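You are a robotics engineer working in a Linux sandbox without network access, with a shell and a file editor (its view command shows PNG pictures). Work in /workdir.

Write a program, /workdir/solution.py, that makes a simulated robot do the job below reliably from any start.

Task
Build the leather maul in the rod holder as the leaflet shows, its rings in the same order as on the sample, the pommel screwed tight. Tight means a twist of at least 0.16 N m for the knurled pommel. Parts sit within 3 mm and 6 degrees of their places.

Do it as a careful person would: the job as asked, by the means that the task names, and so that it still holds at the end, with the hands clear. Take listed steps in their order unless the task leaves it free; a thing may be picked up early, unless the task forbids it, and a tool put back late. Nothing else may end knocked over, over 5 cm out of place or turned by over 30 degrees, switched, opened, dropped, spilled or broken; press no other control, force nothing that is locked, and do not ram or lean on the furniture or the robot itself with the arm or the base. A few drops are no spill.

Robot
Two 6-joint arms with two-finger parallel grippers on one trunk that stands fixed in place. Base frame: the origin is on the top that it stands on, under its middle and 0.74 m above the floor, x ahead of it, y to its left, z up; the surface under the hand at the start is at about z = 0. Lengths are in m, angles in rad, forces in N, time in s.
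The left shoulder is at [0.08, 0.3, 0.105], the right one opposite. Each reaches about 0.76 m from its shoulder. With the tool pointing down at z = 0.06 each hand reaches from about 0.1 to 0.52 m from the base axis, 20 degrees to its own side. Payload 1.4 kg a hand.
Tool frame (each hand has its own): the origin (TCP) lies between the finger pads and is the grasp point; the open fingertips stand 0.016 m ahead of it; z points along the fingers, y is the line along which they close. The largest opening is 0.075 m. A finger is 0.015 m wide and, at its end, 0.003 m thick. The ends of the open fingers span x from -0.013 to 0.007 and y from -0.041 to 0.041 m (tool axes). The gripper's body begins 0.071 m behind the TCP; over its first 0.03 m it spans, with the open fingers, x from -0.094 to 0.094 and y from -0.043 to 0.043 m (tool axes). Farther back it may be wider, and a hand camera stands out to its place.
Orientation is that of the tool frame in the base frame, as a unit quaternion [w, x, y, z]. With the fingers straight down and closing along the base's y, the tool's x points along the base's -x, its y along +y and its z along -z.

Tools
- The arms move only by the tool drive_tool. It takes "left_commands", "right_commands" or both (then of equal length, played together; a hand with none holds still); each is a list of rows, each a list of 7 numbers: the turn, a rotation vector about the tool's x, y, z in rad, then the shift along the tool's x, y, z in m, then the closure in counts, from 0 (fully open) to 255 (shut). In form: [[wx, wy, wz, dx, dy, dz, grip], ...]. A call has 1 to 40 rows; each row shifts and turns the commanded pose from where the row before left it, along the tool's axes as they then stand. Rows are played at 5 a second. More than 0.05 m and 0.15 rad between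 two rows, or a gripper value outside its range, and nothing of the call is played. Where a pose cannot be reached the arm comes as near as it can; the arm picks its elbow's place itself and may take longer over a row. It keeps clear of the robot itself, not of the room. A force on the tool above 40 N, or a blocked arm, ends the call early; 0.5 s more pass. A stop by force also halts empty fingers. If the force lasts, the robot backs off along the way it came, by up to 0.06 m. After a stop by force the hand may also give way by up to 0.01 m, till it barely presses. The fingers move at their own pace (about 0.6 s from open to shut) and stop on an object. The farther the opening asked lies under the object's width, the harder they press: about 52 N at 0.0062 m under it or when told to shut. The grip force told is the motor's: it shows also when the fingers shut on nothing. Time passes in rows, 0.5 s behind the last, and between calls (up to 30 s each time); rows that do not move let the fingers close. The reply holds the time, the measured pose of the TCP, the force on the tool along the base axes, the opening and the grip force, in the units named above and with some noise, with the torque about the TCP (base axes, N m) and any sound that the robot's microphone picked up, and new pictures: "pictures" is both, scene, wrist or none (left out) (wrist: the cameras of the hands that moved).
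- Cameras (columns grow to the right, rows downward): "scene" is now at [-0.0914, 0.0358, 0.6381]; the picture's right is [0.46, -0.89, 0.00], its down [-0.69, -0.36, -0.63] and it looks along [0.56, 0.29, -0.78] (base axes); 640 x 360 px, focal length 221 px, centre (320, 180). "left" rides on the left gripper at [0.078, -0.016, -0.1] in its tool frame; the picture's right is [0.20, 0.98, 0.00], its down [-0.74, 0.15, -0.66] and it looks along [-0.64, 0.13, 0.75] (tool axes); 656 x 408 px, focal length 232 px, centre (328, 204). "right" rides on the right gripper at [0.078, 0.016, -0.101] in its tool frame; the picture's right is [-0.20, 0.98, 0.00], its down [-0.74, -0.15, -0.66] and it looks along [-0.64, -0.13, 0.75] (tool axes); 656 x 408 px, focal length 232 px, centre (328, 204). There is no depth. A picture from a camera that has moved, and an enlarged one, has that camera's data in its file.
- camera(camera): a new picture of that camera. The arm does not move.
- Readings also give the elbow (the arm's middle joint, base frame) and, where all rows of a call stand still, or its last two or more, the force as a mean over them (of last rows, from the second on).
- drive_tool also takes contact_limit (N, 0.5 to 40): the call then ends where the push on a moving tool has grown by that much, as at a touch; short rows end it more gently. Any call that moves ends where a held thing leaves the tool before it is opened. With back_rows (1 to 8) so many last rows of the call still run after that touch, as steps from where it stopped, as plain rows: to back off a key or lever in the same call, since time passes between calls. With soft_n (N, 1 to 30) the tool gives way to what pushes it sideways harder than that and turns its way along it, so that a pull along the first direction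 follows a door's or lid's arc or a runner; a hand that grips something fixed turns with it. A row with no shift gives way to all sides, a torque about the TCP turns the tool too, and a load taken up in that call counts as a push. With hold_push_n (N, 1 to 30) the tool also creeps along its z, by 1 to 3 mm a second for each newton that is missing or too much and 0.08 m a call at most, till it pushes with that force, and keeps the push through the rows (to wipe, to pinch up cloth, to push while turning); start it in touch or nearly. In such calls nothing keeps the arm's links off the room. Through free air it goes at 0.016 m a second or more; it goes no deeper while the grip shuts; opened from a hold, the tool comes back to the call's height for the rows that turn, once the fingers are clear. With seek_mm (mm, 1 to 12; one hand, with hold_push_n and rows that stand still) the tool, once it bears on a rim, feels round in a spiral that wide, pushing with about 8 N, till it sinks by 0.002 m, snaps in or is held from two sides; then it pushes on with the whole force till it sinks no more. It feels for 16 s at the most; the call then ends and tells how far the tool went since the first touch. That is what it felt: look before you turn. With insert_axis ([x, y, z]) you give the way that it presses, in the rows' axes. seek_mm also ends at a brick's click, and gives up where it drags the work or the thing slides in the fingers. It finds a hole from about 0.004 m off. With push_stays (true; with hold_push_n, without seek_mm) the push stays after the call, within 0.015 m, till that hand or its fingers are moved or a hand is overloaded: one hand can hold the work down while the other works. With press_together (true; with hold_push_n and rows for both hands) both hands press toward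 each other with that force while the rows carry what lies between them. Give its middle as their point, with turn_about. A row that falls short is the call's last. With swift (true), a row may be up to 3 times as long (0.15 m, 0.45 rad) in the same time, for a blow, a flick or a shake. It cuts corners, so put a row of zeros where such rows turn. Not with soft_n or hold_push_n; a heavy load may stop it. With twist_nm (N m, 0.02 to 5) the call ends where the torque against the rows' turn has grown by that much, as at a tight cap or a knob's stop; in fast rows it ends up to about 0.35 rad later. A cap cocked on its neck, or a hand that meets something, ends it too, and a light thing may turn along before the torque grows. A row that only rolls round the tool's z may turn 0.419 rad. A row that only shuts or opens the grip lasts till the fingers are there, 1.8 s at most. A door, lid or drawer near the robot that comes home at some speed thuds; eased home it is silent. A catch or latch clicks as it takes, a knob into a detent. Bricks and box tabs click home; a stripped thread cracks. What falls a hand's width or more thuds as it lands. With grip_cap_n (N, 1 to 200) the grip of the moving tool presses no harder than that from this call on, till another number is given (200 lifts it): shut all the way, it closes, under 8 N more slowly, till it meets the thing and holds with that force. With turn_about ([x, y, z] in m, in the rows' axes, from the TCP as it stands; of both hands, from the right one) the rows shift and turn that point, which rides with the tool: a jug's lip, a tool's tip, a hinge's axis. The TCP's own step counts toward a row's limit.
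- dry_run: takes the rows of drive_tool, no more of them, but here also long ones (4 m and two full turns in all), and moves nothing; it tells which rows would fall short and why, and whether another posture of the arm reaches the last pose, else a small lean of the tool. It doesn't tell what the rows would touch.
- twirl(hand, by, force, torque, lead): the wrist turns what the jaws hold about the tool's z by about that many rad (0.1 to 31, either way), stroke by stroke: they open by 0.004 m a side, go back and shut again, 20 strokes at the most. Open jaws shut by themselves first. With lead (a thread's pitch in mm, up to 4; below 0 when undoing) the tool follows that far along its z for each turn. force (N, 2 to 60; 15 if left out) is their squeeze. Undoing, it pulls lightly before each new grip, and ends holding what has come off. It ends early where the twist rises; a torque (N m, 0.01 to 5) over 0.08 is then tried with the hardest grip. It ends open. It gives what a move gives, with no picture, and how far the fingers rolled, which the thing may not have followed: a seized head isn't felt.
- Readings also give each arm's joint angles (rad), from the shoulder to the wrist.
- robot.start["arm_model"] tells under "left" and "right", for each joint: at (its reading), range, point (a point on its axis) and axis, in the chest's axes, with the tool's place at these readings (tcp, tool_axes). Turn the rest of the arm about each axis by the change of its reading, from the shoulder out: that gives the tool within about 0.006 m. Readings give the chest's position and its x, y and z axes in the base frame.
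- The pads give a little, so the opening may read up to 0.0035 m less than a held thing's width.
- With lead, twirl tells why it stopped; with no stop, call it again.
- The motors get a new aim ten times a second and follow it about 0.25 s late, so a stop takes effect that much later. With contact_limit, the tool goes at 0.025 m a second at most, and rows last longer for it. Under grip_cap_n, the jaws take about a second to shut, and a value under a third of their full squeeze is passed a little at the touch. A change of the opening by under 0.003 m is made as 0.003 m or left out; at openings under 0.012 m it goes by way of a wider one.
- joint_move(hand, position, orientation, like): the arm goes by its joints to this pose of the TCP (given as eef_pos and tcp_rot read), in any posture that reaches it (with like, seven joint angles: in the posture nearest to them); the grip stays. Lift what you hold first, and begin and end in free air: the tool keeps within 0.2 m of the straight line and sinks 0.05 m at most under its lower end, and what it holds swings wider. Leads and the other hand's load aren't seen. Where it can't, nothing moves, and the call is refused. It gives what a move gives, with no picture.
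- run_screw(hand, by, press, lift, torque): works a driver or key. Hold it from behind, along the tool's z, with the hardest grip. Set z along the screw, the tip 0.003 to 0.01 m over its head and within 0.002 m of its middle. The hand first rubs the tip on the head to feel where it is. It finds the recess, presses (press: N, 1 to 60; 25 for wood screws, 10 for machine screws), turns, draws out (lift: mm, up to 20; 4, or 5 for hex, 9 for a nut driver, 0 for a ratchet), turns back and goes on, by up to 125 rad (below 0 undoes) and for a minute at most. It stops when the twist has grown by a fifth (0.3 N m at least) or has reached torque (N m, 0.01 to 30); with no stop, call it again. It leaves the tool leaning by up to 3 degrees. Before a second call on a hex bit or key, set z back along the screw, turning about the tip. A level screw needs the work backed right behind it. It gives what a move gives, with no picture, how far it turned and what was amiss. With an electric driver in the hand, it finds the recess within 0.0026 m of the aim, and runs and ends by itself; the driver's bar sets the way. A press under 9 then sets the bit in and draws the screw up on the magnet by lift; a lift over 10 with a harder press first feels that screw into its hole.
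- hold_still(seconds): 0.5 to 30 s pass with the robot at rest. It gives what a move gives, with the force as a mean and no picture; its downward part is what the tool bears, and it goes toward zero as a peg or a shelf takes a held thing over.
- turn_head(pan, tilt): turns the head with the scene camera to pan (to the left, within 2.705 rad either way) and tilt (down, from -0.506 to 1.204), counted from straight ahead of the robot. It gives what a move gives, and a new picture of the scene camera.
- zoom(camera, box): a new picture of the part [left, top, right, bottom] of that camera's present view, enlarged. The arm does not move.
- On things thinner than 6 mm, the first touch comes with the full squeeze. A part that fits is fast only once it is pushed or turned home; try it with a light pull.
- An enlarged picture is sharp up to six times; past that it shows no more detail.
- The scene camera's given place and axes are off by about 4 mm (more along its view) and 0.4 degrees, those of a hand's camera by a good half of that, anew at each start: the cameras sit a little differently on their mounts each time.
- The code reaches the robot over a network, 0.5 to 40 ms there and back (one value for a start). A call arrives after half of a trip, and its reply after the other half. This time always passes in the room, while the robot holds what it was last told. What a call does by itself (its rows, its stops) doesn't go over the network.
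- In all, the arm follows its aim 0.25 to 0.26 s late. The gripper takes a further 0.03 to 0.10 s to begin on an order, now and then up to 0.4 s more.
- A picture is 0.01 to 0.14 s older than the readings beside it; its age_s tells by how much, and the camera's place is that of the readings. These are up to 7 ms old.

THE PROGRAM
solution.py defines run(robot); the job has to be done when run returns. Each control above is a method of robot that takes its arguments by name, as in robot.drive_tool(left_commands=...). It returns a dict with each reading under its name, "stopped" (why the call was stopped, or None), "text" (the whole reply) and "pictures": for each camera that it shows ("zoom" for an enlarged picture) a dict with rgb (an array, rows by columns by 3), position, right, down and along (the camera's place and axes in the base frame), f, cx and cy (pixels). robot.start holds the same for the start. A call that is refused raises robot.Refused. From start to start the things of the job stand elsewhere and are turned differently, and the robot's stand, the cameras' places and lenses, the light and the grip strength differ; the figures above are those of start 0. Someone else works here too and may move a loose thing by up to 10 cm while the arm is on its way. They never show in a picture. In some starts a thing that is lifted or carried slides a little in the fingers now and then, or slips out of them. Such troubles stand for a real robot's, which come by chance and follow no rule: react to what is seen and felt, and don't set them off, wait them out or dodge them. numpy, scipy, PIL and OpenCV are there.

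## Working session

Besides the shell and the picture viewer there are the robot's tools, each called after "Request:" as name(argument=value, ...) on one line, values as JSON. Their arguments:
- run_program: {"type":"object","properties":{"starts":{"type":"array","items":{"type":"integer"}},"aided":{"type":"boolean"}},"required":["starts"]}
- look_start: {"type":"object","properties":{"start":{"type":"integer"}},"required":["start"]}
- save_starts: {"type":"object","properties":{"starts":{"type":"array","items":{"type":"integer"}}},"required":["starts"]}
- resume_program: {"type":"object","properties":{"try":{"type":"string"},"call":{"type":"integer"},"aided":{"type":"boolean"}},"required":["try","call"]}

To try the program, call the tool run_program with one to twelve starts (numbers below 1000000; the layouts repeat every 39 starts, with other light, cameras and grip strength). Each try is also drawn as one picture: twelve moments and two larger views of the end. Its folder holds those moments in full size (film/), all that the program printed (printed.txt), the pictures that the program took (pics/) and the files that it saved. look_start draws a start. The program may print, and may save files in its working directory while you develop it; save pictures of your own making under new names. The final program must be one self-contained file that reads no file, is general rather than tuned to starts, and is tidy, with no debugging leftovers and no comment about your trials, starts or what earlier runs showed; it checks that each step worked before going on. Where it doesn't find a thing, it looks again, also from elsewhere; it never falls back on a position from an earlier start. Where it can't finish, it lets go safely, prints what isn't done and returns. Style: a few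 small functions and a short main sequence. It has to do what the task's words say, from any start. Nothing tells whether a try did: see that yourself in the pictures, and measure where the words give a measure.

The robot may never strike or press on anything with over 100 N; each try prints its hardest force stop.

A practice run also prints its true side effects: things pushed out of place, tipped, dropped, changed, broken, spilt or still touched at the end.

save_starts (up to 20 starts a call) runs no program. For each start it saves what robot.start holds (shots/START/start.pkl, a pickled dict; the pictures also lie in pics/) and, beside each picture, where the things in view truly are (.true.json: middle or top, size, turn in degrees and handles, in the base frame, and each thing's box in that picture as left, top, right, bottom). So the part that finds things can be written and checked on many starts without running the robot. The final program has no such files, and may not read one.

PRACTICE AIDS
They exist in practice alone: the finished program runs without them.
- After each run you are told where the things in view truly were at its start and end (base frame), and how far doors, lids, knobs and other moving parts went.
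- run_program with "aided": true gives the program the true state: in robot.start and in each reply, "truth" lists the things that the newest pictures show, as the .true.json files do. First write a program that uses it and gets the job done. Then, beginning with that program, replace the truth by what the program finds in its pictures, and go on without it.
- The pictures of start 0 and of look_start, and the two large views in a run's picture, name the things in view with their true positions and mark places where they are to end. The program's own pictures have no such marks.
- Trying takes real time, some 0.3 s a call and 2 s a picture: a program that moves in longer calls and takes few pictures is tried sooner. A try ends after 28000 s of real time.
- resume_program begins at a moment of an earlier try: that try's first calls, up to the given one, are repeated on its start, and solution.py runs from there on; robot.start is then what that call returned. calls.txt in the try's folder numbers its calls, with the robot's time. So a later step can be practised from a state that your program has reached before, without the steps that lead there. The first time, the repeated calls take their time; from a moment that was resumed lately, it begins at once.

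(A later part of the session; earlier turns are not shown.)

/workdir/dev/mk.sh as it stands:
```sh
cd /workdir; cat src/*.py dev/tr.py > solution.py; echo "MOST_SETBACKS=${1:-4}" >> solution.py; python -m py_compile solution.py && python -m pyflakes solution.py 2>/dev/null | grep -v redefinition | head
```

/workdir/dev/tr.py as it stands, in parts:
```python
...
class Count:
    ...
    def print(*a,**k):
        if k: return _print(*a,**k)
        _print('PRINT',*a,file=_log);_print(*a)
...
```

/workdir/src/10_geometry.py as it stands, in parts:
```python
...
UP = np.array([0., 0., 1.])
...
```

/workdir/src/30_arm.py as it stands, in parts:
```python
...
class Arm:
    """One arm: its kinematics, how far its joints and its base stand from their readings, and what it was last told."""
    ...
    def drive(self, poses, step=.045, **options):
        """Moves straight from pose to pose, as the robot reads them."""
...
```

```bash
cd /workdir && diff -r -U0 /tmp/src_old src | grep -vE '^(@@|diff|---|\+\+\+)' | cut -c1-175
```

```text
+COMPASS = np.array([[1., 0., 0.], [0., 1., 0.], [-1., 0., 0.], [0., -1., 0.]])
-        out, up = norm(points * FLAT) - self.r.max(), np.maximum(self.z[0] - points[..., 2], points[..., 2] - self.z[-1])
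+        out = norm(points * FLAT) - self.r.max()
+        up = np.maximum(self.z[0] - points[..., 2], points[..., 2] - self.z[-1])
-        top = np.array([[1, 1, 2], [-1, 1, 2], [-1, -1, 2], [1, -1, 2]]) * [self.length, self.width, self.height] / 2 * MM
+        half = np.array([self.length, self.width, self.height]) / 2 * MM
+        top = np.array([[1, 1, 2], [-1, 1, 2], [-1, -1, 2], [1, -1, 2]]) * half
-    return np.any([np.zeros(len(points))] + [solid.hides(pose.inverse @ points, pose.inverse @ eye) for solid in shape], 0)
+    behind = [solid.hides(pose.inverse @ points, pose.inverse @ eye) for solid in shape]
+    return np.any([np.zeros(len(points)), *behind], 0)
-            agreement = sample(self.picture.grain(blur)[..., None].view("f4"), at) * ((along @ [[1], [1j]]) ** 2).view(float)
+            grain = sample(self.picture.grain(blur)[..., None].view("f4"), at)
+            agreement = grain * ((along @ [[1], [1j]]) ** 2).view(float)
-            moves = (pulls[0] - pulls[1] + share * .3 * random.normal(size=(15, 24, count))) * random.random((15, 24, 1))
+            moves = pulls[0] - pulls[1] + share * .3 * random.normal(size=(15, 24, count))
+            moves *= random.random((15, 24, 1))
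-ROD = Kind("rod", [Solid([(13.8, 0), (13.8, 10)], sides=6), Solid([(26, 10), (26, 15)]), Solid([(5, 15), (5, 226.2), (4, 228)])],
-           STEEL, 2.5, squeeze=200)
+ROD = Kind("rod", [Solid([(13.8, 0), (13.8, 10)], sides=6), Solid([(26, 10), (26, 15)]),
+                   Solid([(5, 15), (5, 226.2), (4, 228)])], STEEL, 2.5, squeeze=200)
-        return ((back > 0) & (x < .0055 + .1 * back) & (x > -.004 - back) & (out > -.0007) & (out < .004 + .25 * back)).any(1)
+        within = (back > 0) & (x < .0055 + .1 * back) & (x > -.004 - back)
+        return (within & (out > -.0007) & (out < .004 + .25 * back)).any(1)
-        self.tool = Pose(np.add(model["tcp"], chest), Rotation.from_matrix(np.transpose(model["tool_axes"])).as_matrix())
+        tool_axes = Rotation.from_matrix(np.transpose(model["tool_axes"])).as_matrix()
+        self.tool = Pose(np.add(model["tcp"], chest), tool_axes)
-                 for back, r in ((3, 3), (12, 4), (26, 7), (45, 11), (65, 14)) for x in np.linspace(8 - r, 1.5 * r - 8 - 1.15 * back, 3)]
+                 for back, r in ((3, 3), (12, 4), (26, 7), (45, 11), (65, 14))
+                 for x in np.linspace(8 - r, 1.5 * r - 8 - 1.15 * back, 3)]
-        balls += [(-44, 0, -120, 33), (-44, 0, -160, 33), (40, 0, -122, 15), (85, -16 * np.sign(self.pivots[0, 1]), -112, 22)]
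+        balls += [(-44, 0, -120, 33), (-44, 0, -160, 33), (40, 0, -122, 15)]
+        balls += [(85, -16 * np.sign(self.pivots[0, 1]), -112, 22)]
-            points = circle(np.arange(10) * .63) * (r - small) + np.linspace(low + small, high - small, 10)[:, None] * UP
+            heights = np.linspace(low + small, high - small, 10)[:, None] * UP
+            points = circle(np.arange(10) * .63) * (r - small) + heights
-        arm = [(k, x * MM, self.pivots[0, 1], z * MM, (r + 2 * k) * MM) for k, link in enumerate(LINK_BALLS) for x, z, r in link]
+        arm = [(k, x * MM, self.pivots[0, 1], z * MM, (r + 2 * k) * MM)
+               for k, link in enumerate(LINK_BALLS) for x, z, r in link]
-        if abs(upper) + abs(fore) - abs(reach) < .002 + .13 * spare or cosine < -.98 or norm(wrist * FLAT) < .05 + .2 * min(spare, 0):
+        stretched = abs(upper) + abs(fore) - abs(reach) < .002 + .13 * spare
+        if stretched or cosine < -.98 or norm(wrist * FLAT) < .05 + .2 * min(spare, 0):
-        around = [Pose(pose.p + .012 * way, turn(np.cross(UP, way) * 2 * DEG) @ pose.R) for way in circle(np.arange(4) * np.pi / 2)]
+        around = [Pose(pose.p + .012 * way, turn(np.cross(UP, way) * 2 * DEG) @ pose.R) for way in COMPASS]
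-        rows = [[*turn_vector(step.R).tolist(), *step.p.tolist(), 0] for step in (a.inverse @ b for a, b in zip(poses, poses[1:]))]
+        steps = [a.inverse @ b for a, b in zip(poses, poses[1:])]
+        rows = [[*turn_vector(step.R).tolist(), *step.p.tolist(), 0] for step in steps]
-            self.lead += [way < 0, way > 0] * np.where(abs(went) < .0008, stuck, np.clip((change - went) / 2, -.006, .006))
+            shortfall = np.clip((change - went) / 2, -.006, .006)
+            self.lead += [way < 0, way > 0] * np.where(abs(went) < .0008, stuck, shortfall)
-        warp = lens(picture.f, *picture.centre) @ picture.pose.R.T @ axes @ np.linalg.inv(lens(view["f"], view["cx"], view["cy"]))
+        flat_lens = lens(view["f"], view["cx"], view["cy"])
+        warp = lens(picture.f, *picture.centre) @ picture.pose.R.T @ axes @ np.linalg.inv(flat_lens)
-        layer = cv2.warpPerspective(np.dstack([picture.rgb, margin]).astype("f4"), warp, size, flags=cv2.INTER_LINEAR | cv2.WARP_INVERSE_MAP)
+        layer = cv2.warpPerspective(np.dstack([picture.rgb, margin]).astype("f4"), warp, size,
+                                    flags=cv2.INTER_LINEAR | cv2.WARP_INVERSE_MAP)
-        return [np.argwhere(labels == k)[:, ::-1] for k in np.argsort(-np.bincount(labels[labels > 0], minlength=3))[:2]]
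+        largest = np.argsort(-np.bincount(labels[labels > 0], minlength=3))[:2]
+        return [np.argwhere(labels == k)[:, ::-1] for k in largest]
-        """Poses all over the bench at which a kind's outline lies on edges of its colour, with their scores, the best first."""
+        """Scores and poses, the best first, at which a kind's outline lies on edges of its colour."""
-        edges = np.array([cv2.dilate(way * mask, cv2.getStructuringElement(cv2.MORPH_ELLIPSE, (5, 5))) for way in self.edges])
+        blot = cv2.getStructuringElement(cv2.MORPH_ELLIPSE, (5, 5))
+        edges = np.array([cv2.dilate(way * mask, blot) for way in self.edges])
-            pixels = self.view.project((pose @ points)[:, None] + offsets[:, None] * FLAT).clip(0, self.view.size - 1).astype(int)
+            pixels = self.view.project((pose @ points)[:, None] + offsets[:, None] * FLAT)
+            pixels = pixels.clip(0, self.view.size - 1).astype(int)
-            scores[k, i, :, j] = edges[ways[:, None, None], pixels[:, :, None, 1], pixels[:, None, :, 0]].sum(0) / max(len(ways), 50)
+            hits = edges[ways[:, None, None], pixels[:, :, None, 1], pixels[:, None, :, 0]]
+            scores[k, i, :, j] = hits.sum(0) / max(len(ways), 50)
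-            guesses = [pose + middle + shift for pose in headings(-4, 5, 4) for shift in .014 * circle(np.arange(4) * np.pi / 2)]
+            guesses = [pose + middle + shift for pose in headings(-4, 5, 4) for shift in .014 * COMPASS]
-    holder.pose.R = holder.pose.R @ turn(UP * np.pi / 2 * (np.cos(6 * turn_vector(holder.pose.R.T @ socket.pose.R)[2]) < 0))
+    crosswise = np.cos(6 * turn_vector(holder.pose.R.T @ socket.pose.R)[2]) < 0
+    holder.pose.R = holder.pose.R @ turn(UP * np.pi / 2 * crosswise)
-        poses.append(Pose(place * FLAT + UP * radius * np.sin(slope), turn(np.cross(unit(heights @ around), UP) * slope)))
+        lean = turn(np.cross(unit(heights @ around), UP) * slope)
+        poses.append(Pose(place * FLAT + UP * radius * np.sin(slope), lean))
-    for part in sorted((settle(scan, fixed, kind, pose) for score, kind, pose in hits if score > .42), key=lambda part: -part.quality):
+    parts = [settle(scan, fixed, kind, pose) for score, kind, pose in hits if score > .42]
+    for part in sorted(parts, key=lambda part: -part.quality):
-    return [wide] + [enlarge(robot, "scene", wide, wide.project(spot), (wide.pose.inverse @ spot)[2] * 1050 / wide.f) for spot in spots]
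+    zooms = (wide.pose.inverse @ spots)[:, 2] * 1050 / wide.f
+    return [wide] + [enlarge(robot, "scene", wide, wide.project(spot), zoom) for spot, zoom in zip(spots, zooms)]
-    return np.mean(sample(picture.rgb.astype("f4"), pixels), 0) / np.mean(sample(wide.rgb.astype("f4"), wide.project(points)), 0)
+    near, far = sample(picture.rgb.astype("f4"), pixels), sample(wide.rgb.astype("f4"), wide.project(points))
+    return near.mean(0) / far.mean(0)
-    pose = certain(fit(picture, SAMPLE.shape, pose, leeway((pose.p - wide.pose.p) * FLAT, .012, .003) * FLAT), SAMPLE.name, .42)
+    shift = leeway((pose.p - wide.pose.p) * FLAT, .012, .003) * FLAT
+    pose = certain(fit(picture, SAMPLE.shape, pose, shift), SAMPLE.name, .42)
-        aims = [pointing(arm.bearing(holder.middle) + yaw * DEG, lean * DEG) for yaw in (-20, 0, 20) for lean in (0, 15, 30, 45)]
+        aims = [pointing(arm.bearing(holder.middle) + yaw * DEG, lean * DEG)
+                for yaw in (-20, 0, 20) for lean in (0, 15, 30, 45)]
-        qs = [q for q in qs if self.gaps(arm, q, WIDEST, None, things).min() > .03 and self.gaps(arm, q, WIDEST, None, things)[:-1].min() > .05]
+        gaps = [self.gaps(arm, q, WIDEST, None, things) for q in qs]
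+        qs = [q for q, gap in zip(qs, gaps) if gap.min() > .03 and gap[:-1].min() > .05]
-            guesses = [holder.pose + shift for shift in (0 * UP, *.022 * circle(np.arange(4) * np.pi / 2) @ arm.pose.R.T)]
+            guesses = [holder.pose + shift for shift in (0 * UP, *.022 * COMPASS @ arm.pose.R.T)]
-        for (swing, roll), arm in itertools.product(((45, -90), (0, -90), (-45, 90), (0, 90), (-60, -90), (90, 90)), self.arms):
+        views = (45, -90), (0, -90), (-45, 90), (0, 90), (-60, -90), (90, 90)
+        for (swing, roll), arm in itertools.product(views, self.arms):
-                colours = sample(view.rgb.astype("f4"), view.project(spots[(self.top.distance(spots) < MM) & (ground(self.fixed, spots) == 0)]))
+                bare = spots[(self.top.distance(spots) < MM) & (ground(self.fixed, spots) == 0)]
+                colours = sample(view.rgb.astype("f4"), view.project(bare))
-                    if thing.quality > .5 and all(other.distance(thing.middle) > .025 for other in self.loose if other.kind is kind):
+                    known = any(other.distance(thing.middle) <= .025 for other in self.loose if other.kind is kind)
+                    if thing.quality > .5 and not known:
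-        wrist = ((points[:, links == 4][:, 0] - arm.pivots[0]) * circle((np.atleast_2d(qs)[:, 0]) * arm.axes[0, 2])).sum(1)
+        ahead = circle(np.atleast_2d(qs)[:, 0] * arm.axes[0, 2])
+        wrist = ((points[:, links == 4][:, 0] - arm.pivots[0]) * ahead).sum(1)
-        qs = np.vstack([arm.q, goal, PARKED, qs[self.gaps(arm, qs, max(arm.opening, arm.width), arm.held, things).min(0) > .028]])
+        free = self.gaps(arm, qs, max(arm.opening, arm.width), arm.held, things).min(0) > .028
+        qs = np.vstack([arm.q, goal, PARKED, qs[free]])
-        crowded = self.gaps(arm, goal, WIDEST, arm.held, things[-1:])[0, 0] < .05 and span(self.other(arm).q, PARKED) > .025
+        room = self.gaps(arm, goal, WIDEST, arm.held, things[-1:])[0, 0]
+        crowded = room < .05 and span(self.other(arm).q, PARKED) > .025
-        found = [(pose, [arm.solve(stop, spare) for stop in way]) for pose, way in ways if arm.solve(way[0]) is not None]
+        ways = [(pose, way) for pose, way in ways if arm.solve(way[0]) is not None]
+        found = [(pose, [arm.solve(stop, spare) for stop in way]) for pose, way in ways]
-        below = [isinstance(thing, Thing) and thing.corners[:, 2].max() < place.p[2] + .002 for thing in things] + [False]
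-        room = gaps[~np.array(below)].min(0)
+        below = [isinstance(thing, Thing) and thing.corners[:, 2].max() < place.p[2] + .002 for thing in things]
+        room = gaps[~np.array([*below, False])].min(0)
-        return sorted(((cost, pose) for cost, (pose, _), gap in zip(costs, found, gaps.min(0)) if gap > self.least_gap), key=lambda pair: pair[0])
+        options = [(cost, pose) for cost, (pose, _), gap in zip(costs, found, gaps.min(0)) if gap > self.least_gap]
+        return sorted(options, key=lambda option: option[0])
-        for lean, height in [*itertools.product((62, 68, 76, 86, 100, 116), (.062, .054, .07, .1)), (53, .14), (45, .155), (128, .05)]:
+        level = itertools.product((62, 68, 76, 86, 100, 116), (.062, .054, .07, .1))
+        for lean, height in [*level, (53, .14), (45, .155), (128, .05)]:
-            yield abs(height - .06) * 30 + abs(lean - 62) / 30, Thing(kind, Pose(UP * height - R @ [0, 0, .004], R).inverse)
+            tool = Pose(UP * height - R @ [0, 0, .004], R)
+            yield abs(height - .06) * 30 + abs(lean - 62) / 30, Thing(kind, tool.inverse)
-        yield abs(lean - 35) / 15 + (bite != BITES[kind][0]), Thing(kind, Pose(corner - R @ FINGER[2 + (lean <= 0)], R).inverse)
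+        tool = Pose(corner - R @ FINGER[2 + (lean <= 0)], R)
+        yield abs(lean - 35) / 15 + (bite != BITES[kind][0]), Thing(kind, tool.inverse)
-    others = [other for other in bench.fixed + bench.loose + bench.built if other not in (part, bench.top) and other.kind is not MAT]
+    others = [other for other in bench.fixed + bench.loose + bench.built
+              if other not in (part, bench.top) and other.kind is not MAT]
+    spiral = circle(np.arange(12) * 2.6)
+    skin = np.vstack([np.linspace(UP * solid.z[0], UP * solid.z[-1], 12) + solid.r.max() * spiral
+                      for solid in part.kind.shape])
-        points = spots[:, None] + attitude @ np.vstack([np.linspace(UP * solid.z[0], UP * solid.z[-1], 12) + solid.r.max() * circle(np.arange(12) * 2.6)
-                                                        for solid in part.kind.shape])
+        points = spots[:, None] + attitude @ skin
-        around = points[:, :, None] * FLAT + .015 * circle(np.arange(4) * np.pi / 2)
+        around = points[:, :, None] * FLAT + .015 * COMPASS
-        found += [(cost, attitude + spot) for cost, spot in zip(costs[level & (room > .025)], spots[level & (room > .025)])]
+        free = level & (room > .025)
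+        found += [(cost, attitude + spot) for cost, spot in zip(costs[free], spots[free])]
-    """Where to put a part so that it can be picked up in one of some ways: the part as it would be, and the tool's pose."""
-    things, arms = [thing for thing in bench.obstacles(arm, parked=True) if thing is not part], {arm, *(way[1] for way in then[:1])}
+    """Where to put a part so that it can then be picked up in one of some ways: the part there, and the tool's pose."""
+    things = [thing for thing in bench.obstacles(arm, parked=True) if thing is not part]
+    arms = {arm, *(way[1] for way in then[:1])}
-            options = [pose for _, pose in bench.reaches(arm, pose, hold, (.01, HOVER), things) if not cramped(bench, pose)]
+            options = bench.reaches(arm, pose, hold, (.01, HOVER), things)
+            options = [tool for _, tool in options if not cramped(bench, tool)]
-    line, spots = unit(worker.pose.axis * FLAT), tip + .02 * circle(np.arange(4) * np.pi / 2)
+    line, spots = unit(worker.pose.axis * FLAT), tip + .02 * COMPASS
-    for swing, radius, yaw, lean in itertools.product(range(-90, 91, 15), (.2, .27, .34), (0, -25, 25, -50, 50), (55, 65)):
+    choices = range(-90, 91, 15), (.2, .27, .34), (0, -25, 25, -50, 50), (55, 65)
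+    for swing, radius, yaw, lean in itertools.product(*choices):
-        pose = Pose(arm.pivots[0] * FLAT + radius * circle(heading) + UP * .32, pointing(heading + yaw * DEG, lean * DEG))
+        place = arm.pivots[0] * FLAT + radius * circle(heading) + UP * .32
+        pose = Pose(place, pointing(heading + yaw * DEG, lean * DEG))
-            cost = abs(unit((tip - eye.p) * FLAT) @ line) + 2 * norm(tip - eye.p) + radius + .2 * span(arm.q, q) + abs(yaw) / 300
+            view_cost = abs(unit((tip - eye.p) * FLAT) @ line) + 2 * norm(tip - eye.p)
+            cost = view_cost + radius + .2 * span(arm.q, q) + abs(yaw) / 300
-    steps = [(0, .15, 5), (0, .215, 21), (0, .3, 42)] if arm.hand == "left" else [(0, .125, 25), (.05, .2, 38), (.07, .3, 45)]
+    steps = {"left": [(0, .15, 5), (0, .215, 21), (0, .3, 42)],
+             "right": [(0, .125, 25), (.05, .2, 38), (.07, .3, 45)]}[arm.hand]
-    others = [] if part.kind is ROD else [pose for pose in resting(bench.fixed, part.kind, expected.p) if pose.axis @ expected.axis < .98]
+    rests = [] if part.kind is ROD else resting(bench.fixed, part.kind, expected.p)
+    others = [rest for rest in rests if rest.axis @ expected.axis < .98]
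-    if norm(part.pose.p - expected.p) > .035 or angle(part.pose.axis, expected.axis) > 12 * DEG or arm.solve(above, 0) is None:
+    astray = norm(part.pose.p - expected.p) > .035 or angle(part.pose.axis, expected.axis) > 12 * DEG
+    if astray or arm.solve(above, 0) is None:
-        fits = [fit(picture, kind.shape, guess, leeway(arm.pose.R[:, 1], slide / 2, slide), (.02, 30 * slide), covers=covers)]
+        shift = leeway(arm.pose.R[:, 1], slide / 2, slide)
+        fits = [fit(picture, kind.shape, guess, shift, (.02, 30 * slide), covers=covers)]
-        relays = allowed_picks(bench, parts, [(cost, arm, hold) for arm in bench.arms for cost, hold in holds(parts[0].kind)])
+        any_way = [(cost, arm, hold) for arm in bench.arms for cost, hold in holds(parts[0].kind)]
+        relays = allowed_picks(bench, parts, any_way)
-    return [Solid([(part.kind.radius / MM, ((part.pose.p - origin.p)[2] + z) / MM) for z in (0, part.kind.height)]) for part in parts[-4:]]
+    return [Solid([(part.kind.radius / MM, ((part.pose.p - origin.p)[2] + z) / MM) for z in (0, part.kind.height)])
+            for part in parts[-4:]]
-        options = [(cost + confusion(bench, (pose @ arm.mount).p) + bench.whim(), pose) for cost, pose in stations(bench, arm, arm.held, 3 * DEG, step)]
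+        options = [(cost + confusion(bench, (pose @ arm.mount).p) + bench.whim(), pose)
+                   for cost, pose in stations(bench, arm, arm.held, 3 * DEG, step)]
-        self.bench, self.arm, self.mouth, self.station = bench, arm, mouth, min(options, key=lambda option: option[0])[1]
+        self.bench, self.arm, self.mouth = bench, arm, mouth
+        self.station = min(options, key=lambda option: option[0])[1]
-            holder = certain(fit(picture, HOLDER.shape + SOCKET, holder, doubt, 6 * doubt, 6 * doubt, [(ROD.shape, rod)]), HOLDER.name, .4)
+            seen = fit(picture, HOLDER.shape + SOCKET, holder, doubt, 6 * doubt, 6 * doubt, [(ROD.shape, rod)])
+            holder = certain(seen, HOLDER.name, .4)
-        tip = certain(fit(picture, TIP + self.stack * first, self.mouth, doubt, min(6 * doubt, .035), covers=covers), "rod's tip")
+        seen = fit(picture, TIP + self.stack * first, self.mouth, doubt, min(6 * doubt, .035), covers=covers)
+        tip = certain(seen, "rod's tip")
-        self.side = certain(fit(picture, TIP + self.stack * first, side, shift, .015 * (1 + first), covers=covers), "rod's tip from the side", .3)
+        found = fit(picture, TIP + self.stack * first, side, shift, .015 * (1 + first), covers=covers)
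+        self.side = certain(found, "rod's tip from the side", .3)
-    picture = enlarge(bench.robot, "scene", bench.wide, bench.wide.project(place @ (UP * kind.height / 2)), 2.5 if kind is ROD else 6)
+    pixel = bench.wide.project(place @ (UP * kind.height / 2))
+    picture = enlarge(bench.robot, "scene", bench.wide, pixel, 2.5 if kind is ROD else 6)
-    """The arm and the hold that can turn the pommel farthest, and the tool's poses at the start, middle and end of that turn."""
+    """The arm and hold that turn the pommel farthest, and the tool's poses at that turn's start, middle and end."""
-        """Lowers the open fingers round the pommel at the stroke's end, and measures the stroke on the way to its start."""
+        """Lowers the open fingers round the pommel at the stroke's end, and measures on the way to its start."""
-    print(f"Not done: {len(bench.built)} of {sum(kind.count for kind in PARTS)} parts are in place, and the pommel is not tight.")
+    count = sum(kind.count for kind in PARTS)
+    print(f"Not done: {len(bench.built)} of {count} parts are in place, and the pommel is not tight.")
```

```bash
cd /workdir/dev && cat > t13.py <<'E'
from u2 import *
class Fake(Stub):
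    def drive_tool(s,**k): return dict(s.start,stopped=s.stop,text=s.text)
    def joint_move(s,**k): return dict(s.start,stopped=None,text='')
for stop,text,dz in [(None,'',.005),('stopped in row 3: the torque grew','',.002),('the held thing left the tool','',.002),(None,'left hand out of reach',.005),(None,'left hand out of reach',.03),('the arm was blocked','',.02),('the arm was blocked','',.05),('force','',.001)]:
    r=Fake(4);r.stop,r.text=stop,text;a=Arm(r,'left')
    try: a.drive([a.told+UP*dz]);o='goes on'
    except Stopped as e: o='raises: %s'%e
    print(stop,'|',text,dz,'->',o)
E
python t13.py; python s8.py 45_214; cd ..; sh dev/mk.sh 8
```

```text
None |  0.005 -> goes on
stopped in row 3: the torque grew |  0.002 -> raises: stopped in row 3: the torque grew
the held thing left the tool |  0.002 -> raises: the held thing left the tool
None | left hand out of reach 0.005 -> goes on
None | left hand out of reach 0.03 -> raises: a pose is out of reach
the arm was blocked |  0.02 -> goes on
the arm was blocked |  0.05 -> raises: the arm was blocked
force |  0.001 -> raises: force
start 81 MB 0.4s | bench 127 MB 0.6s | photograph 128 MB 0.7s | overhead 234 MB 1.2s | find_top 302 MB 1.5s | find_fixtures 350 MB 5.5s | ring_order 350 MB 5.7s | find_rod 350 MB 6.6s | find_round 350 MB 13.7s | 
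[('rod', array([177., 460.,   0.]), np.float64(0.7))] 20
```

```bash
cd /workdir; ls; wc -l src/*.py solution.py; cat dev/mk.sh; cat dev/sum.sh; ls runs | tail -5
```

```text
__pycache__
dev
pics
runs
shots
solution.py
src
start0
    97 src/10_geometry.py
   275 src/20_outline.py
    93 src/25_parts.py
   278 src/30_arm.py
   276 src/40_survey.py
   206 src/50_bench.py
   146 src/55_plan.py
   155 src/60_pick.py
   182 src/70_fit.py
    82 src/80_screw.py
   107 src/90_main.py
  1981 solution.py
  3878 total
cd /workdir; cat src/*.py dev/tr.py > solution.py; echo "MOST_SETBACKS=${1:-4}" >> solution.py; python -m py_compile solution.py && python -m pyflakes solution.py 2>/dev/null | grep -v redefinition | head
# one line per run: steps, troubles
for d in /workdir/runs/$(printf %03d $1)_*; do n=${d##*start}; echo "== $n (L$((n%39))) $(tail -1 $d/log.txt | sed 's/END //')"; awk '/^STEP/{s=$2} /^TROUBLE|REFUSED/&&!/torque grew/{ $1="";printf "%s:%s |", s, substr($0,1,60)} /^RESULT/{print} /Error/{print}' $d/log.txt | sed 's/cannot be made out/?/g; s/leather //g; s/rawhide //g; s/ the / /g; s/stopped in //g; s/  */ /g'; done | grep -v '^$' | sed 's/|==/|\n==/g'
046_start227
046_start228
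046_start229
046_start232
046_start233
```

Request:
run_program(starts=[237,241,244,250,256,265,269,270])

```text
start 237: the program ran to its end; ended at 1332 s after 966 calls; force stops 0; side effects: none; picture: runs/047_start237/film.png
truly, at the start (base frame, m): rod holder middle [0.31, 0.107, 0.016], turned -90.0 degrees; maul rod middle [0.563, 0.344, 0.018], turned 70.0 degrees; rawhide disc middle [0.273, 0.397, 0.017], turned -166.0 degrees; rawhide disc middle [0.432, 0.566, 0.008], turned -136.0 degrees; rawhide disc middle [0.418, -0.005, 0.017], turned -20.0 degrees; rawhide disc middle [0.321, 0.564, 0.008], turned 133.0 degrees; rawhide disc middle [0.329, 0.297, 0.017], turned -90.0 degrees; brass collar middle [0.547, 0.564, 0.005], turned -162.0 degrees; leather ring middle [0.306, -0.169, 0.014], turned -102.0 degrees; leather ring middle [0.249, -0.312, 0.005], turned -57.0 degrees; leather ring middle [0.414, -0.184, 0.014], turned 20.0 degrees; leather ring middle [0.506, -0.223, 0.005], turned -120.0 degrees; leather ring middle [0.122, 0.109, 0.005], turned 93.0 degrees; leather ring middle [0.317, -0.097, 0.014], turned 108.0 degrees; leather ring middle [0.294, 0.006, 0.012], turned 6.0 degrees; leather ring middle [0.256, -0.247, 0.014], turned -43.0 degrees
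truly, at the end (base frame, m): rod holder middle [0.31, 0.107, 0.016], turned -90.0 degrees; maul rod middle [0.31, 0.107, 0.135], turned -32.0 degrees; rawhide disc middle [0.31, 0.107, 0.109], turned 100.0 degrees; rawhide disc middle [0.31, 0.107, 0.045], turned 161.0 degrees; rawhide disc middle [0.31, 0.107, 0.077], turned -67.0 degrees; rawhide disc middle [0.31, 0.107, 0.061], turned 56.0 degrees; rawhide disc middle [0.31, 0.107, 0.093], turned -139.0 degrees; brass collar middle [0.31, 0.108, 0.121], turned 156.0 degrees; leather ring middle [0.31, 0.107, 0.131], turned -85.0 degrees; leather ring middle [0.31, 0.107, 0.214], turned -24.0 degrees; leather ring middle [0.311, 0.107, 0.152], turned 54.0 degrees; leather ring middle [0.31, 0.107, 0.193], turned -66.0 degrees; leather ring middle [0.31, 0.108, 0.183], turned 161.0 degrees; leather ring middle [0.311, 0.107, 0.172], turned 119.0 degrees; leather ring middle [0.311, 0.107, 0.162], turned -90.0 degrees; leather ring middle [0.31, 0.107, 0.225], turned -16.0 degrees
The maul is built and its pommel is tight.

start 241: the program ran to its end; ended at 1270 s after 942 calls; force stops 0; side effects: none; picture: runs/047_start241/film.png
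truly, at the start (base frame, m): rod holder middle [0.31, 0.107, 0.016], turned -90.0 degrees; maul rod middle [0.581, 0.496, 0.016], turned 104.0 degrees; rawhide disc middle [0.426, 0.351, 0.017], turned 69.0 degrees; rawhide disc middle [0.254, 0.252, 0.017], turned -90.0 degrees; rawhide disc middle [0.34, 0.514, 0.008], turned -12.0 degrees; rawhide disc middle [0.329, 0.297, 0.017], turned -90.0 degrees; brass collar middle [0.192, 0.553, 0.005], turned 6.0 degrees; leather ring middle [0.324, -0.204, 0.014], turned -165.0 degrees; leather ring middle [0.468, 0.018, 0.01], turned 3.0 degrees; leather ring middle [0.231, -0.315, 0.005], turned -127.0 degrees; leather ring middle [0.423, -0.234, 0.014], turned -37.0 degrees; leather ring middle [0.232, -0.167, 0.013], turned 75.0 degrees; leather ring middle [0.381, -0.321, 0.005], turned -58.0 degrees; leather ring middle [0.189, -0.104, 0.005], turned -141.0 degrees; leather ring middle [0.249, 0.004, 0.014], turned 11.0 degrees; leather ring middle [0.138, -0.01, 0.005], turned -157.0 degrees
truly, at the end (base frame, m): rod holder middle [0.31, 0.107, 0.016], turned -90.0 degrees; maul rod middle [0.31, 0.107, 0.135], turned 29.0 degrees; rawhide disc middle [0.31, 0.107, 0.109], turned 146.0 degrees; rawhide disc middle [0.31, 0.106, 0.045], turned 49.0 degrees; rawhide disc middle [0.31, 0.107, 0.093], turned -73.0 degrees; rawhide disc middle [0.31, 0.107, 0.077], turned -131.0 degrees; rawhide disc middle [0.31, 0.106, 0.061], turned -138.0 degrees; brass collar middle [0.31, 0.107, 0.121], turned -102.0 degrees; leather ring middle [0.31, 0.107, 0.131], turned -152.0 degrees; leather ring middle [0.31, 0.107, 0.214], turned -70.0 degrees; leather ring middle [0.31, 0.107, 0.225], turned -98.0 degrees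; leather ring middle [0.31, 0.107, 0.162], turned 2.0 degrees; leather ring middle [0.31, 0.107, 0.172], turned -173.0 degrees; leather ring middle [0.31, 0.107, 0.183], turned 44.0 degrees; leather ring middle [0.31, 0.107, 0.193], turned -126.0 degrees; leather ring middle [0.31, 0.107, 0.204], turned 35.0 degrees
The maul is built and its pommel is tight.

start 244: the program ran to its end; ended at 1226 s after 907 calls; force stops 0; side effects: none; picture: runs/047_start244/film.png
truly, at the start (base frame, m): rod holder middle [0.31, 0.157, 0.016], turned -90.0 degrees; maul rod middle [0.455, 0.302, 0.016], turned 176.0 degrees; rawhide disc middle [0.311, 0.602, 0.008], turned -86.0 degrees; rawhide disc middle [0.254, 0.302, 0.017], turned -90.0 degrees; rawhide disc middle [0.329, 0.437, 0.017], turned -90.0 degrees; rawhide disc middle [0.329, 0.347, 0.017], turned -90.0 degrees; brass collar middle [0.444, 0.622, 0.005], turned 17.0 degrees; leather ring middle [0.283, -0.085, 0.014], turned -114.0 degrees; leather ring middle [0.423, 0.045, 0.014], turned -2.0 degrees; leather ring middle [0.138, 0.129, 0.005], turned 99.0 degrees; leather ring middle [0.368, -0.063, 0.014], turned -45.0 degrees; leather ring middle [0.363, -0.236, 0.005], turned -46.0 degrees; leather ring middle [0.168, 0.026, 0.005], turned 129.0 degrees; leather ring middle [0.5, -0.172, 0.005], turned -41.0 degrees; leather ring middle [0.402, 0.091, 0.005], turned -180.0 degrees; leather ring middle [0.248, -0.183, 0.014], turned -16.0 degrees
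truly, at the end (base frame, m): rod holder middle [0.31, 0.157, 0.016], turned -90.0 degrees; maul rod middle [0.31, 0.157, 0.135], turned 146.0 degrees; rawhide disc middle [0.31, 0.157, 0.045], turned -144.0 degrees; rawhide disc middle [0.31, 0.157, 0.109], turned 7.0 degrees; rawhide disc middle [0.31, 0.157, 0.093], turned -145.0 degrees; rawhide disc middle [0.31, 0.157, 0.077], turned -147.0 degrees; rawhide disc middle [0.31, 0.157, 0.061], turned -151.0 degrees; brass collar middle [0.31, 0.157, 0.121], turned -32.0 degrees; leather ring middle [0.31, 0.157, 0.131], turned -103.0 degrees; leather ring middle [0.31, 0.157, 0.141], turned -6.0 degrees; leather ring middle [0.31, 0.157, 0.204], turned 97.0 degrees; leather ring middle [0.31, 0.157, 0.162], turned -29.0 degrees; leather ring middle [0.31, 0.157, 0.183], turned -8.0 degrees; leather ring middle [0.31, 0.157, 0.172], turned 142.0 degrees; leather ring middle [0.31, 0.157, 0.193], turned -28.0 degrees; leather ring middle [0.31, 0.157, 0.225], turned 124.0 degrees
The maul is built and its pommel is tight.

start 250: the program ran to its end; ended at 1386 s after 1064 calls; force stops 0; side effects: none; picture: runs/047_start250/film.png
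truly, at the start (base frame, m): rod holder middle [0.26, 0.207, 0.016], turned -90.0 degrees; maul rod middle [0.315, 0.591, 0.114], turned 79.0 degrees; rawhide disc middle [0.163, 0.468, 0.015], turned 172.0 degrees; rawhide disc middle [0.461, 0.62, 0.008], turned 76.0 degrees; rawhide disc middle [0.204, 0.352, 0.017], turned -90.0 degrees; rawhide disc middle [0.279, 0.487, 0.017], turned -90.0 degrees; rawhide disc middle [0.279, 0.397, 0.017], turned -90.0 degrees; brass collar middle [0.417, 0.453, 0.005], turned 83.0 degrees; leather ring middle [0.373, 0.085, 0.014], turned 9.0 degrees; leather ring middle [0.42, 0.184, 0.005], turned 25.0 degrees; leather ring middle [0.263, -0.21, 0.005], turned -65.0 degrees; leather ring middle [0.284, -0.12, 0.014], turned -55.0 degrees; leather ring middle [0.385, 0.028, 0.014], turned -4.0 degrees; leather ring middle [0.207, 0.07, 0.014], turned -74.0 degrees; leather ring middle [0.433, -0.09, 0.005], turned 88.0 degrees; leather ring middle [0.205, 0.011, 0.014], turned 120.0 degrees
truly, at the end (base frame, m): rod holder middle [0.26, 0.207, 0.016], turned -90.0 degrees; maul rod middle [0.26, 0.207, 0.135], turned -34.0 degrees; rawhide disc middle [0.26, 0.207, 0.077], turned 25.0 degrees; rawhide disc middle [0.26, 0.207, 0.045], turned 40.0 degrees; rawhide disc middle [0.26, 0.208, 0.109], turned -153.0 degrees; rawhide disc middle [0.261, 0.207, 0.061], turned -157.0 degrees; rawhide disc middle [0.26, 0.208, 0.093], turned -110.0 degrees; brass collar middle [0.26, 0.208, 0.121], turned 35.0 degrees; leather ring middle [0.26, 0.207, 0.204], turned -20.0 degrees; leather ring middle [0.26, 0.206, 0.214], turned 79.0 degrees; leather ring middle [0.26, 0.207, 0.225], turned -66.0 degrees; leather ring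 middle [0.26, 0.206, 0.162], turned -31.0 degrees; leather ring middle [0.26, 0.206, 0.172], turned 52.0 degrees; leather ring middle [0.26, 0.206, 0.183], turned -52.0 degrees; leather ring middle [0.26, 0.207, 0.193], turned 145.0 degrees; leather ring middle [0.26, 0.206, 0.152], turned 166.0 degrees
The maul is built and its pommel is tight.

start 256: the program ran to its end; ended at 1119 s after 904 calls; force stops 0; side effects: none; picture: runs/047_start256/film.png
truly, at the start (base frame, m): rod holder middle [0.31, -0.043, 0.016], turned -90.0 degrees; maul rod middle [0.182, 0.321, 0.114], turned -56.0 degrees; rawhide disc middle [0.472, 0.414, 0.008], turned -62.0 degrees; rawhide disc middle [0.155, 0.152, 0.008], turned 58.0 degrees; rawhide disc middle [0.254, 0.102, 0.017], turned -90.0 degrees; rawhide disc middle [0.474, 0.315, 0.008], turned -170.0 degrees; rawhide disc middle [0.329, 0.147, 0.017], turned -90.0 degrees; brass collar middle [0.43, 0.234, 0.014], turned -124.0 degrees; leather ring middle [0.422, -0.216, 0.014], turned 157.0 degrees; leather ring middle [0.452, -0.456, 0.005], turned 140.0 degrees; leather ring middle [0.362, -0.148, 0.014], turned -42.0 degrees; leather ring middle [0.18, -0.168, 0.005], turned 88.0 degrees; leather ring middle [0.501, -0.361, 0.005], turned 77.0 degrees; leather ring middle [0.076, -0.162, 0.005], turned 144.0 degrees; leather ring middle [0.333, -0.247, 0.014], turned -15.0 degrees; leather ring middle [0.434, -0.282, 0.014], turned -112.0 degrees
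truly, at the end (base frame, m): rod holder middle [0.31, -0.043, 0.016], turned -90.0 degrees; maul rod middle [0.31, -0.043, 0.135], turned -153.0 degrees; rawhide disc middle [0.31, -0.043, 0.093], turned -138.0 degrees; rawhide disc middle [0.31, -0.043, 0.045], turned 9.0 degrees; rawhide disc middle [0.311, -0.043, 0.061], turned -120.0 degrees; rawhide disc middle [0.31, -0.043, 0.109], turned 142.0 degrees; rawhide disc middle [0.31, -0.043, 0.077], turned -108.0 degrees; brass collar middle [0.31, -0.043, 0.121], turned -129.0 degrees; leather ring middle [0.31, -0.042, 0.152], turned 167.0 degrees; leather ring middle [0.31, -0.042, 0.214], turned 98.0 degrees; leather ring middle [0.31, -0.042, 0.204], turned 173.0 degrees; leather ring middle [0.31, -0.043, 0.162], turned -76.0 degrees; leather ring middle [0.31, -0.042, 0.183], turned 117.0 degrees; leather ring middle [0.31, -0.043, 0.172], turned 95.0 degrees; leather ring middle [0.31, -0.042, 0.193], turned -174.0 degrees; leather ring middle [0.31, -0.042, 0.225], turned -175.0 degrees
The maul is built and its pommel is tight.

start 265: the program ran to its end; ended at 1323 s after 984 calls; force stops 0; side effects: none; picture: runs/047_start265/film.png
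truly, at the start (base frame, m): rod holder middle [0.31, 0.207, 0.016], turned -90.0 degrees; maul rod middle [0.573, 0.555, 0.035], turned -79.0 degrees; rawhide disc middle [0.232, 0.512, 0.017], turned -99.0 degrees; rawhide disc middle [0.454, 0.684, 0.008], turned 41.0 degrees; rawhide disc middle [0.254, 0.352, 0.017], turned -90.0 degrees; rawhide disc middle [0.254, 0.432, 0.017], turned -78.0 degrees; rawhide disc middle [0.329, 0.397, 0.017], turned -90.0 degrees; leather ring middle [0.16, -0.006, 0.005], turned -131.0 degrees; leather ring middle [0.164, 0.148, 0.005], turned 4.0 degrees; leather ring middle [0.126, -0.085, 0.005], turned -164.0 degrees; leather ring middle [0.444, 0.085, 0.013], turned -72.0 degrees; leather ring middle [0.334, -0.211, 0.005], turned 107.0 degrees; leather ring middle [0.499, -0.084, 0.005], turned -169.0 degrees; leather ring middle [0.443, -0.033, 0.013], turned -91.0 degrees; leather ring middle [0.165, 0.07, 0.005], turned 78.0 degrees; leather ring middle [0.272, -0.098, 0.014], turned 109.0 degrees
truly, at the end (base frame, m): rod holder middle [0.31, 0.207, 0.016], turned -90.0 degrees; maul rod middle [0.31, 0.207, 0.135], turned -34.0 degrees; rawhide disc middle [0.31, 0.208, 0.093], turned 160.0 degrees; rawhide disc middle [0.31, 0.207, 0.045], turned -12.0 degrees; rawhide disc middle [0.31, 0.208, 0.109], turned -157.0 degrees; rawhide disc middle [0.31, 0.208, 0.077], turned 179.0 degrees; rawhide disc middle [0.31, 0.207, 0.061], turned -109.0 degrees; brass collar middle [0.309, 0.207, 0.121], turned -57.0 degrees; leather ring middle [0.309, 0.207, 0.152], turned -76.0 degrees; leather ring middle [0.31, 0.207, 0.214], turned 10.0 degrees; leather ring middle [0.31, 0.207, 0.131], turned -90.0 degrees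; leather ring middle [0.309, 0.207, 0.162], turned -57.0 degrees; leather ring middle [0.31, 0.207, 0.172], turned 146.0 degrees; leather ring middle [0.31, 0.207, 0.183], turned -141.0 degrees; leather ring middle [0.31, 0.207, 0.193], turned -89.0 degrees; leather ring middle [0.31, 0.207, 0.204], turned 104.0 degrees
Setback: the rod is out of reach.
The maul is built and its pommel is tight.

start 269: the program ran to its end; ended at 1397 s after 994 calls; force stops 0; side effects: none; picture: runs/047_start269/film.png
truly, at the start (base frame, m): rod holder middle [0.31, 0.207, 0.016], turned -90.0 degrees; maul rod middle [0.544, 0.421, 0.017], turned 55.0 degrees; rawhide disc middle [0.104, 0.564, 0.008], turned -140.0 degrees; rawhide disc middle [0.254, 0.352, 0.017], turned -90.0 degrees; rawhide disc middle [0.366, 0.697, 0.008], turned 1.0 degrees; rawhide disc middle [0.329, 0.397, 0.017], turned -90.0 degrees; brass collar middle [0.333, 0.494, 0.014], turned -160.0 degrees; leather ring middle [0.506, -0.206, 0.005], turned -148.0 degrees; leather ring middle [0.37, 0.066, 0.014], turned -63.0 degrees; leather ring middle [0.155, 0.097, 0.005], turned -96.0 degrees; leather ring middle [0.38, -0.132, 0.014], turned -144.0 degrees; leather ring middle [0.466, 0.14, 0.005], turned 63.0 degrees; leather ring middle [0.288, -0.214, 0.005], turned -80.0 degrees; leather ring middle [0.145, 0.001, 0.005], turned -68.0 degrees; leather ring middle [0.181, -0.063, 0.005], turned -158.0 degrees; leather ring middle [0.297, -0.047, 0.014], turned 124.0 degrees
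truly, at the end (base frame, m): rod holder middle [0.31, 0.207, 0.016], turned -90.0 degrees; maul rod middle [0.31, 0.207, 0.135], turned 86.0 degrees; rawhide disc middle [0.31, 0.207, 0.093], turned 114.0 degrees; rawhide disc middle [0.31, 0.207, 0.077], turned -179.0 degrees; rawhide disc middle [0.31, 0.206, 0.109], turned -70.0 degrees; rawhide disc middle [0.311, 0.207, 0.045], turned -42.0 degrees; rawhide disc middle [0.31, 0.207, 0.061], turned -113.0 degrees; brass collar middle [0.31, 0.206, 0.121], turned 149.0 degrees; leather ring middle [0.31, 0.206, 0.225], turned -58.0 degrees; leather ring middle [0.31, 0.206, 0.214], turned -55.0 degrees; leather ring middle [0.31, 0.207, 0.152], turned -77.0 degrees; leather ring middle [0.31, 0.206, 0.162], turned -109.0 degrees; leather ring middle [0.31, 0.206, 0.172], turned 118.0 degrees; leather ring middle [0.31, 0.206, 0.183], turned -53.0 degrees; leather ring middle [0.31, 0.206, 0.193], turned -13.0 degrees; leather ring middle [0.31, 0.206, 0.204], turned -137.0 degrees
Setback: the rod is out of reach.
Setback: the rawhide disc is not in the fingers.
Setback: stopped in row 6 (left hand): the held thing left the tool; the commanded pose is now the measured one.
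The maul is built and its pommel is tight.

start 270: the program ran to its end; ended at 1452 s after 1120 calls; force stops 0; side effects: none; picture: runs/047_start270/film.png
truly, at the start (base frame, m): rod holder middle [0.26, 0.207, 0.016], turned -90.0 degrees; maul rod middle [0.298, 0.675, 0.016], turned -169.0 degrees; rawhide disc middle [0.035, 0.454, 0.008], turned 77.0 degrees; rawhide disc middle [0.158, 0.448, 0.014], turned 111.0 degrees; rawhide disc middle [0.204, 0.351, 0.017], turned -90.0 degrees; rawhide disc middle [0.45, 0.632, 0.008], turned 70.0 degrees; rawhide disc middle [0.279, 0.396, 0.017], turned -90.0 degrees; brass collar middle [0.401, 0.469, 0.01], turned -105.0 degrees; leather ring middle [0.161, -0.202, 0.005], turned -125.0 degrees; leather ring middle [0.364, 0.146, 0.005], turned -66.0 degrees; leather ring middle [0.266, 0.018, 0.014], turned 146.0 degrees; leather ring middle [0.165, 0.076, 0.012], turned 156.0 degrees; leather ring middle [0.429, -0.125, 0.005], turned -56.0 degrees; leather ring middle [0.38, -0.219, 0.005], turned 97.0 degrees; leather ring middle [0.264, -0.151, 0.014], turned -60.0 degrees; leather ring middle [0.132, 0.014, 0.005], turned 164.0 degrees
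truly, at the end (base frame, m): rod holder middle [0.26, 0.207, 0.016], turned -90.0 degrees; rawhide disc middle [0.26, 0.208, 0.109], turned -61.0 degrees; rawhide disc middle [0.26, 0.208, 0.093], turned -51.0 degrees; rawhide disc middle [0.26, 0.208, 0.077], turned -78.0 degrees; rawhide disc middle [0.26, 0.207, 0.045], turned 37.0 degrees; rawhide disc middle [0.26, 0.207, 0.061], turned -116.0 degrees; brass collar middle [0.26, 0.208, 0.121], turned -146.0 degrees; leather ring middle [0.26, 0.207, 0.225], turned -85.0 degrees; leather ring middle [0.26, 0.208, 0.141], turned -15.0 degrees; leather ring middle [0.26, 0.208, 0.131], turned 126.0 degrees; leather ring middle [0.26, 0.208, 0.193], turned -55.0 degrees; leather ring middle [0.26, 0.208, 0.172], turned -58.0 degrees; leather ring middle [0.26, 0.208, 0.183], turned 127.0 degrees; leather ring middle [0.26, 0.208, 0.162], turned -44.0 degrees; leather ring middle [0.26, 0.208, 0.152], turned -176.0 degrees; leather ring middle [0.26, 0.208, 0.214], turned -69.0 degrees
Setback: the rod is not where it was.
The maul is built and its pommel is tight.
```

```bash
cd /workdir; sh dev/sum.sh 47; grep -c leant runs/047*/log.txt; grep leant runs/047*/log.txt | head -20
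```

```text
== 237 (L3) #966 sim 1332 real 2633
7: #280 ring lies otherwise than it seemed |18: #723 pommel lies otherwise than it seemed |
== 241 (L7) #942 sim 1270 real 2632
== 244 (L10) #907 sim 1226 real 2646
== 250 (L16) #1064 sim 1386 real 3461
== 256 (L22) #904 sim 1119 real 2273
== 265 (L31) #984 sim 1323 real 2870
0: #24 rod is out of reach |18: #737 pommel lies otherwise than it seemed |
== 269 (L35) #994 sim 1398 real 2838
0: #44 rod lies otherwise than it seemed |0: #45 rod is out of reach |3: #165 row 7 (left hand): held thing left |3: #167 disc is not in fingers |5: #260 row 6 (left hand): held thing left |5: #261 disc is not in fingers |5: #263 disc is not in fingers |
== 270 (L36) #1120 sim 1452 real 3349
0: #47 rod lies otherwise than it seemed |0: #50 rod is not where it was |13: #589 ring lies otherwise than it seemed |
runs/047_start237/log.txt:0
runs/047_start241/log.txt:0
runs/047_start244/log.txt:0
runs/047_start250/log.txt:0
runs/047_start256/log.txt:0
runs/047_start265/log.txt:1
runs/047_start269/log.txt:0
runs/047_start270/log.txt:0
runs/047_start265/log.txt:  NOTE #665 drive_tool ['the left forearm leant on something, up to 6 N']
```

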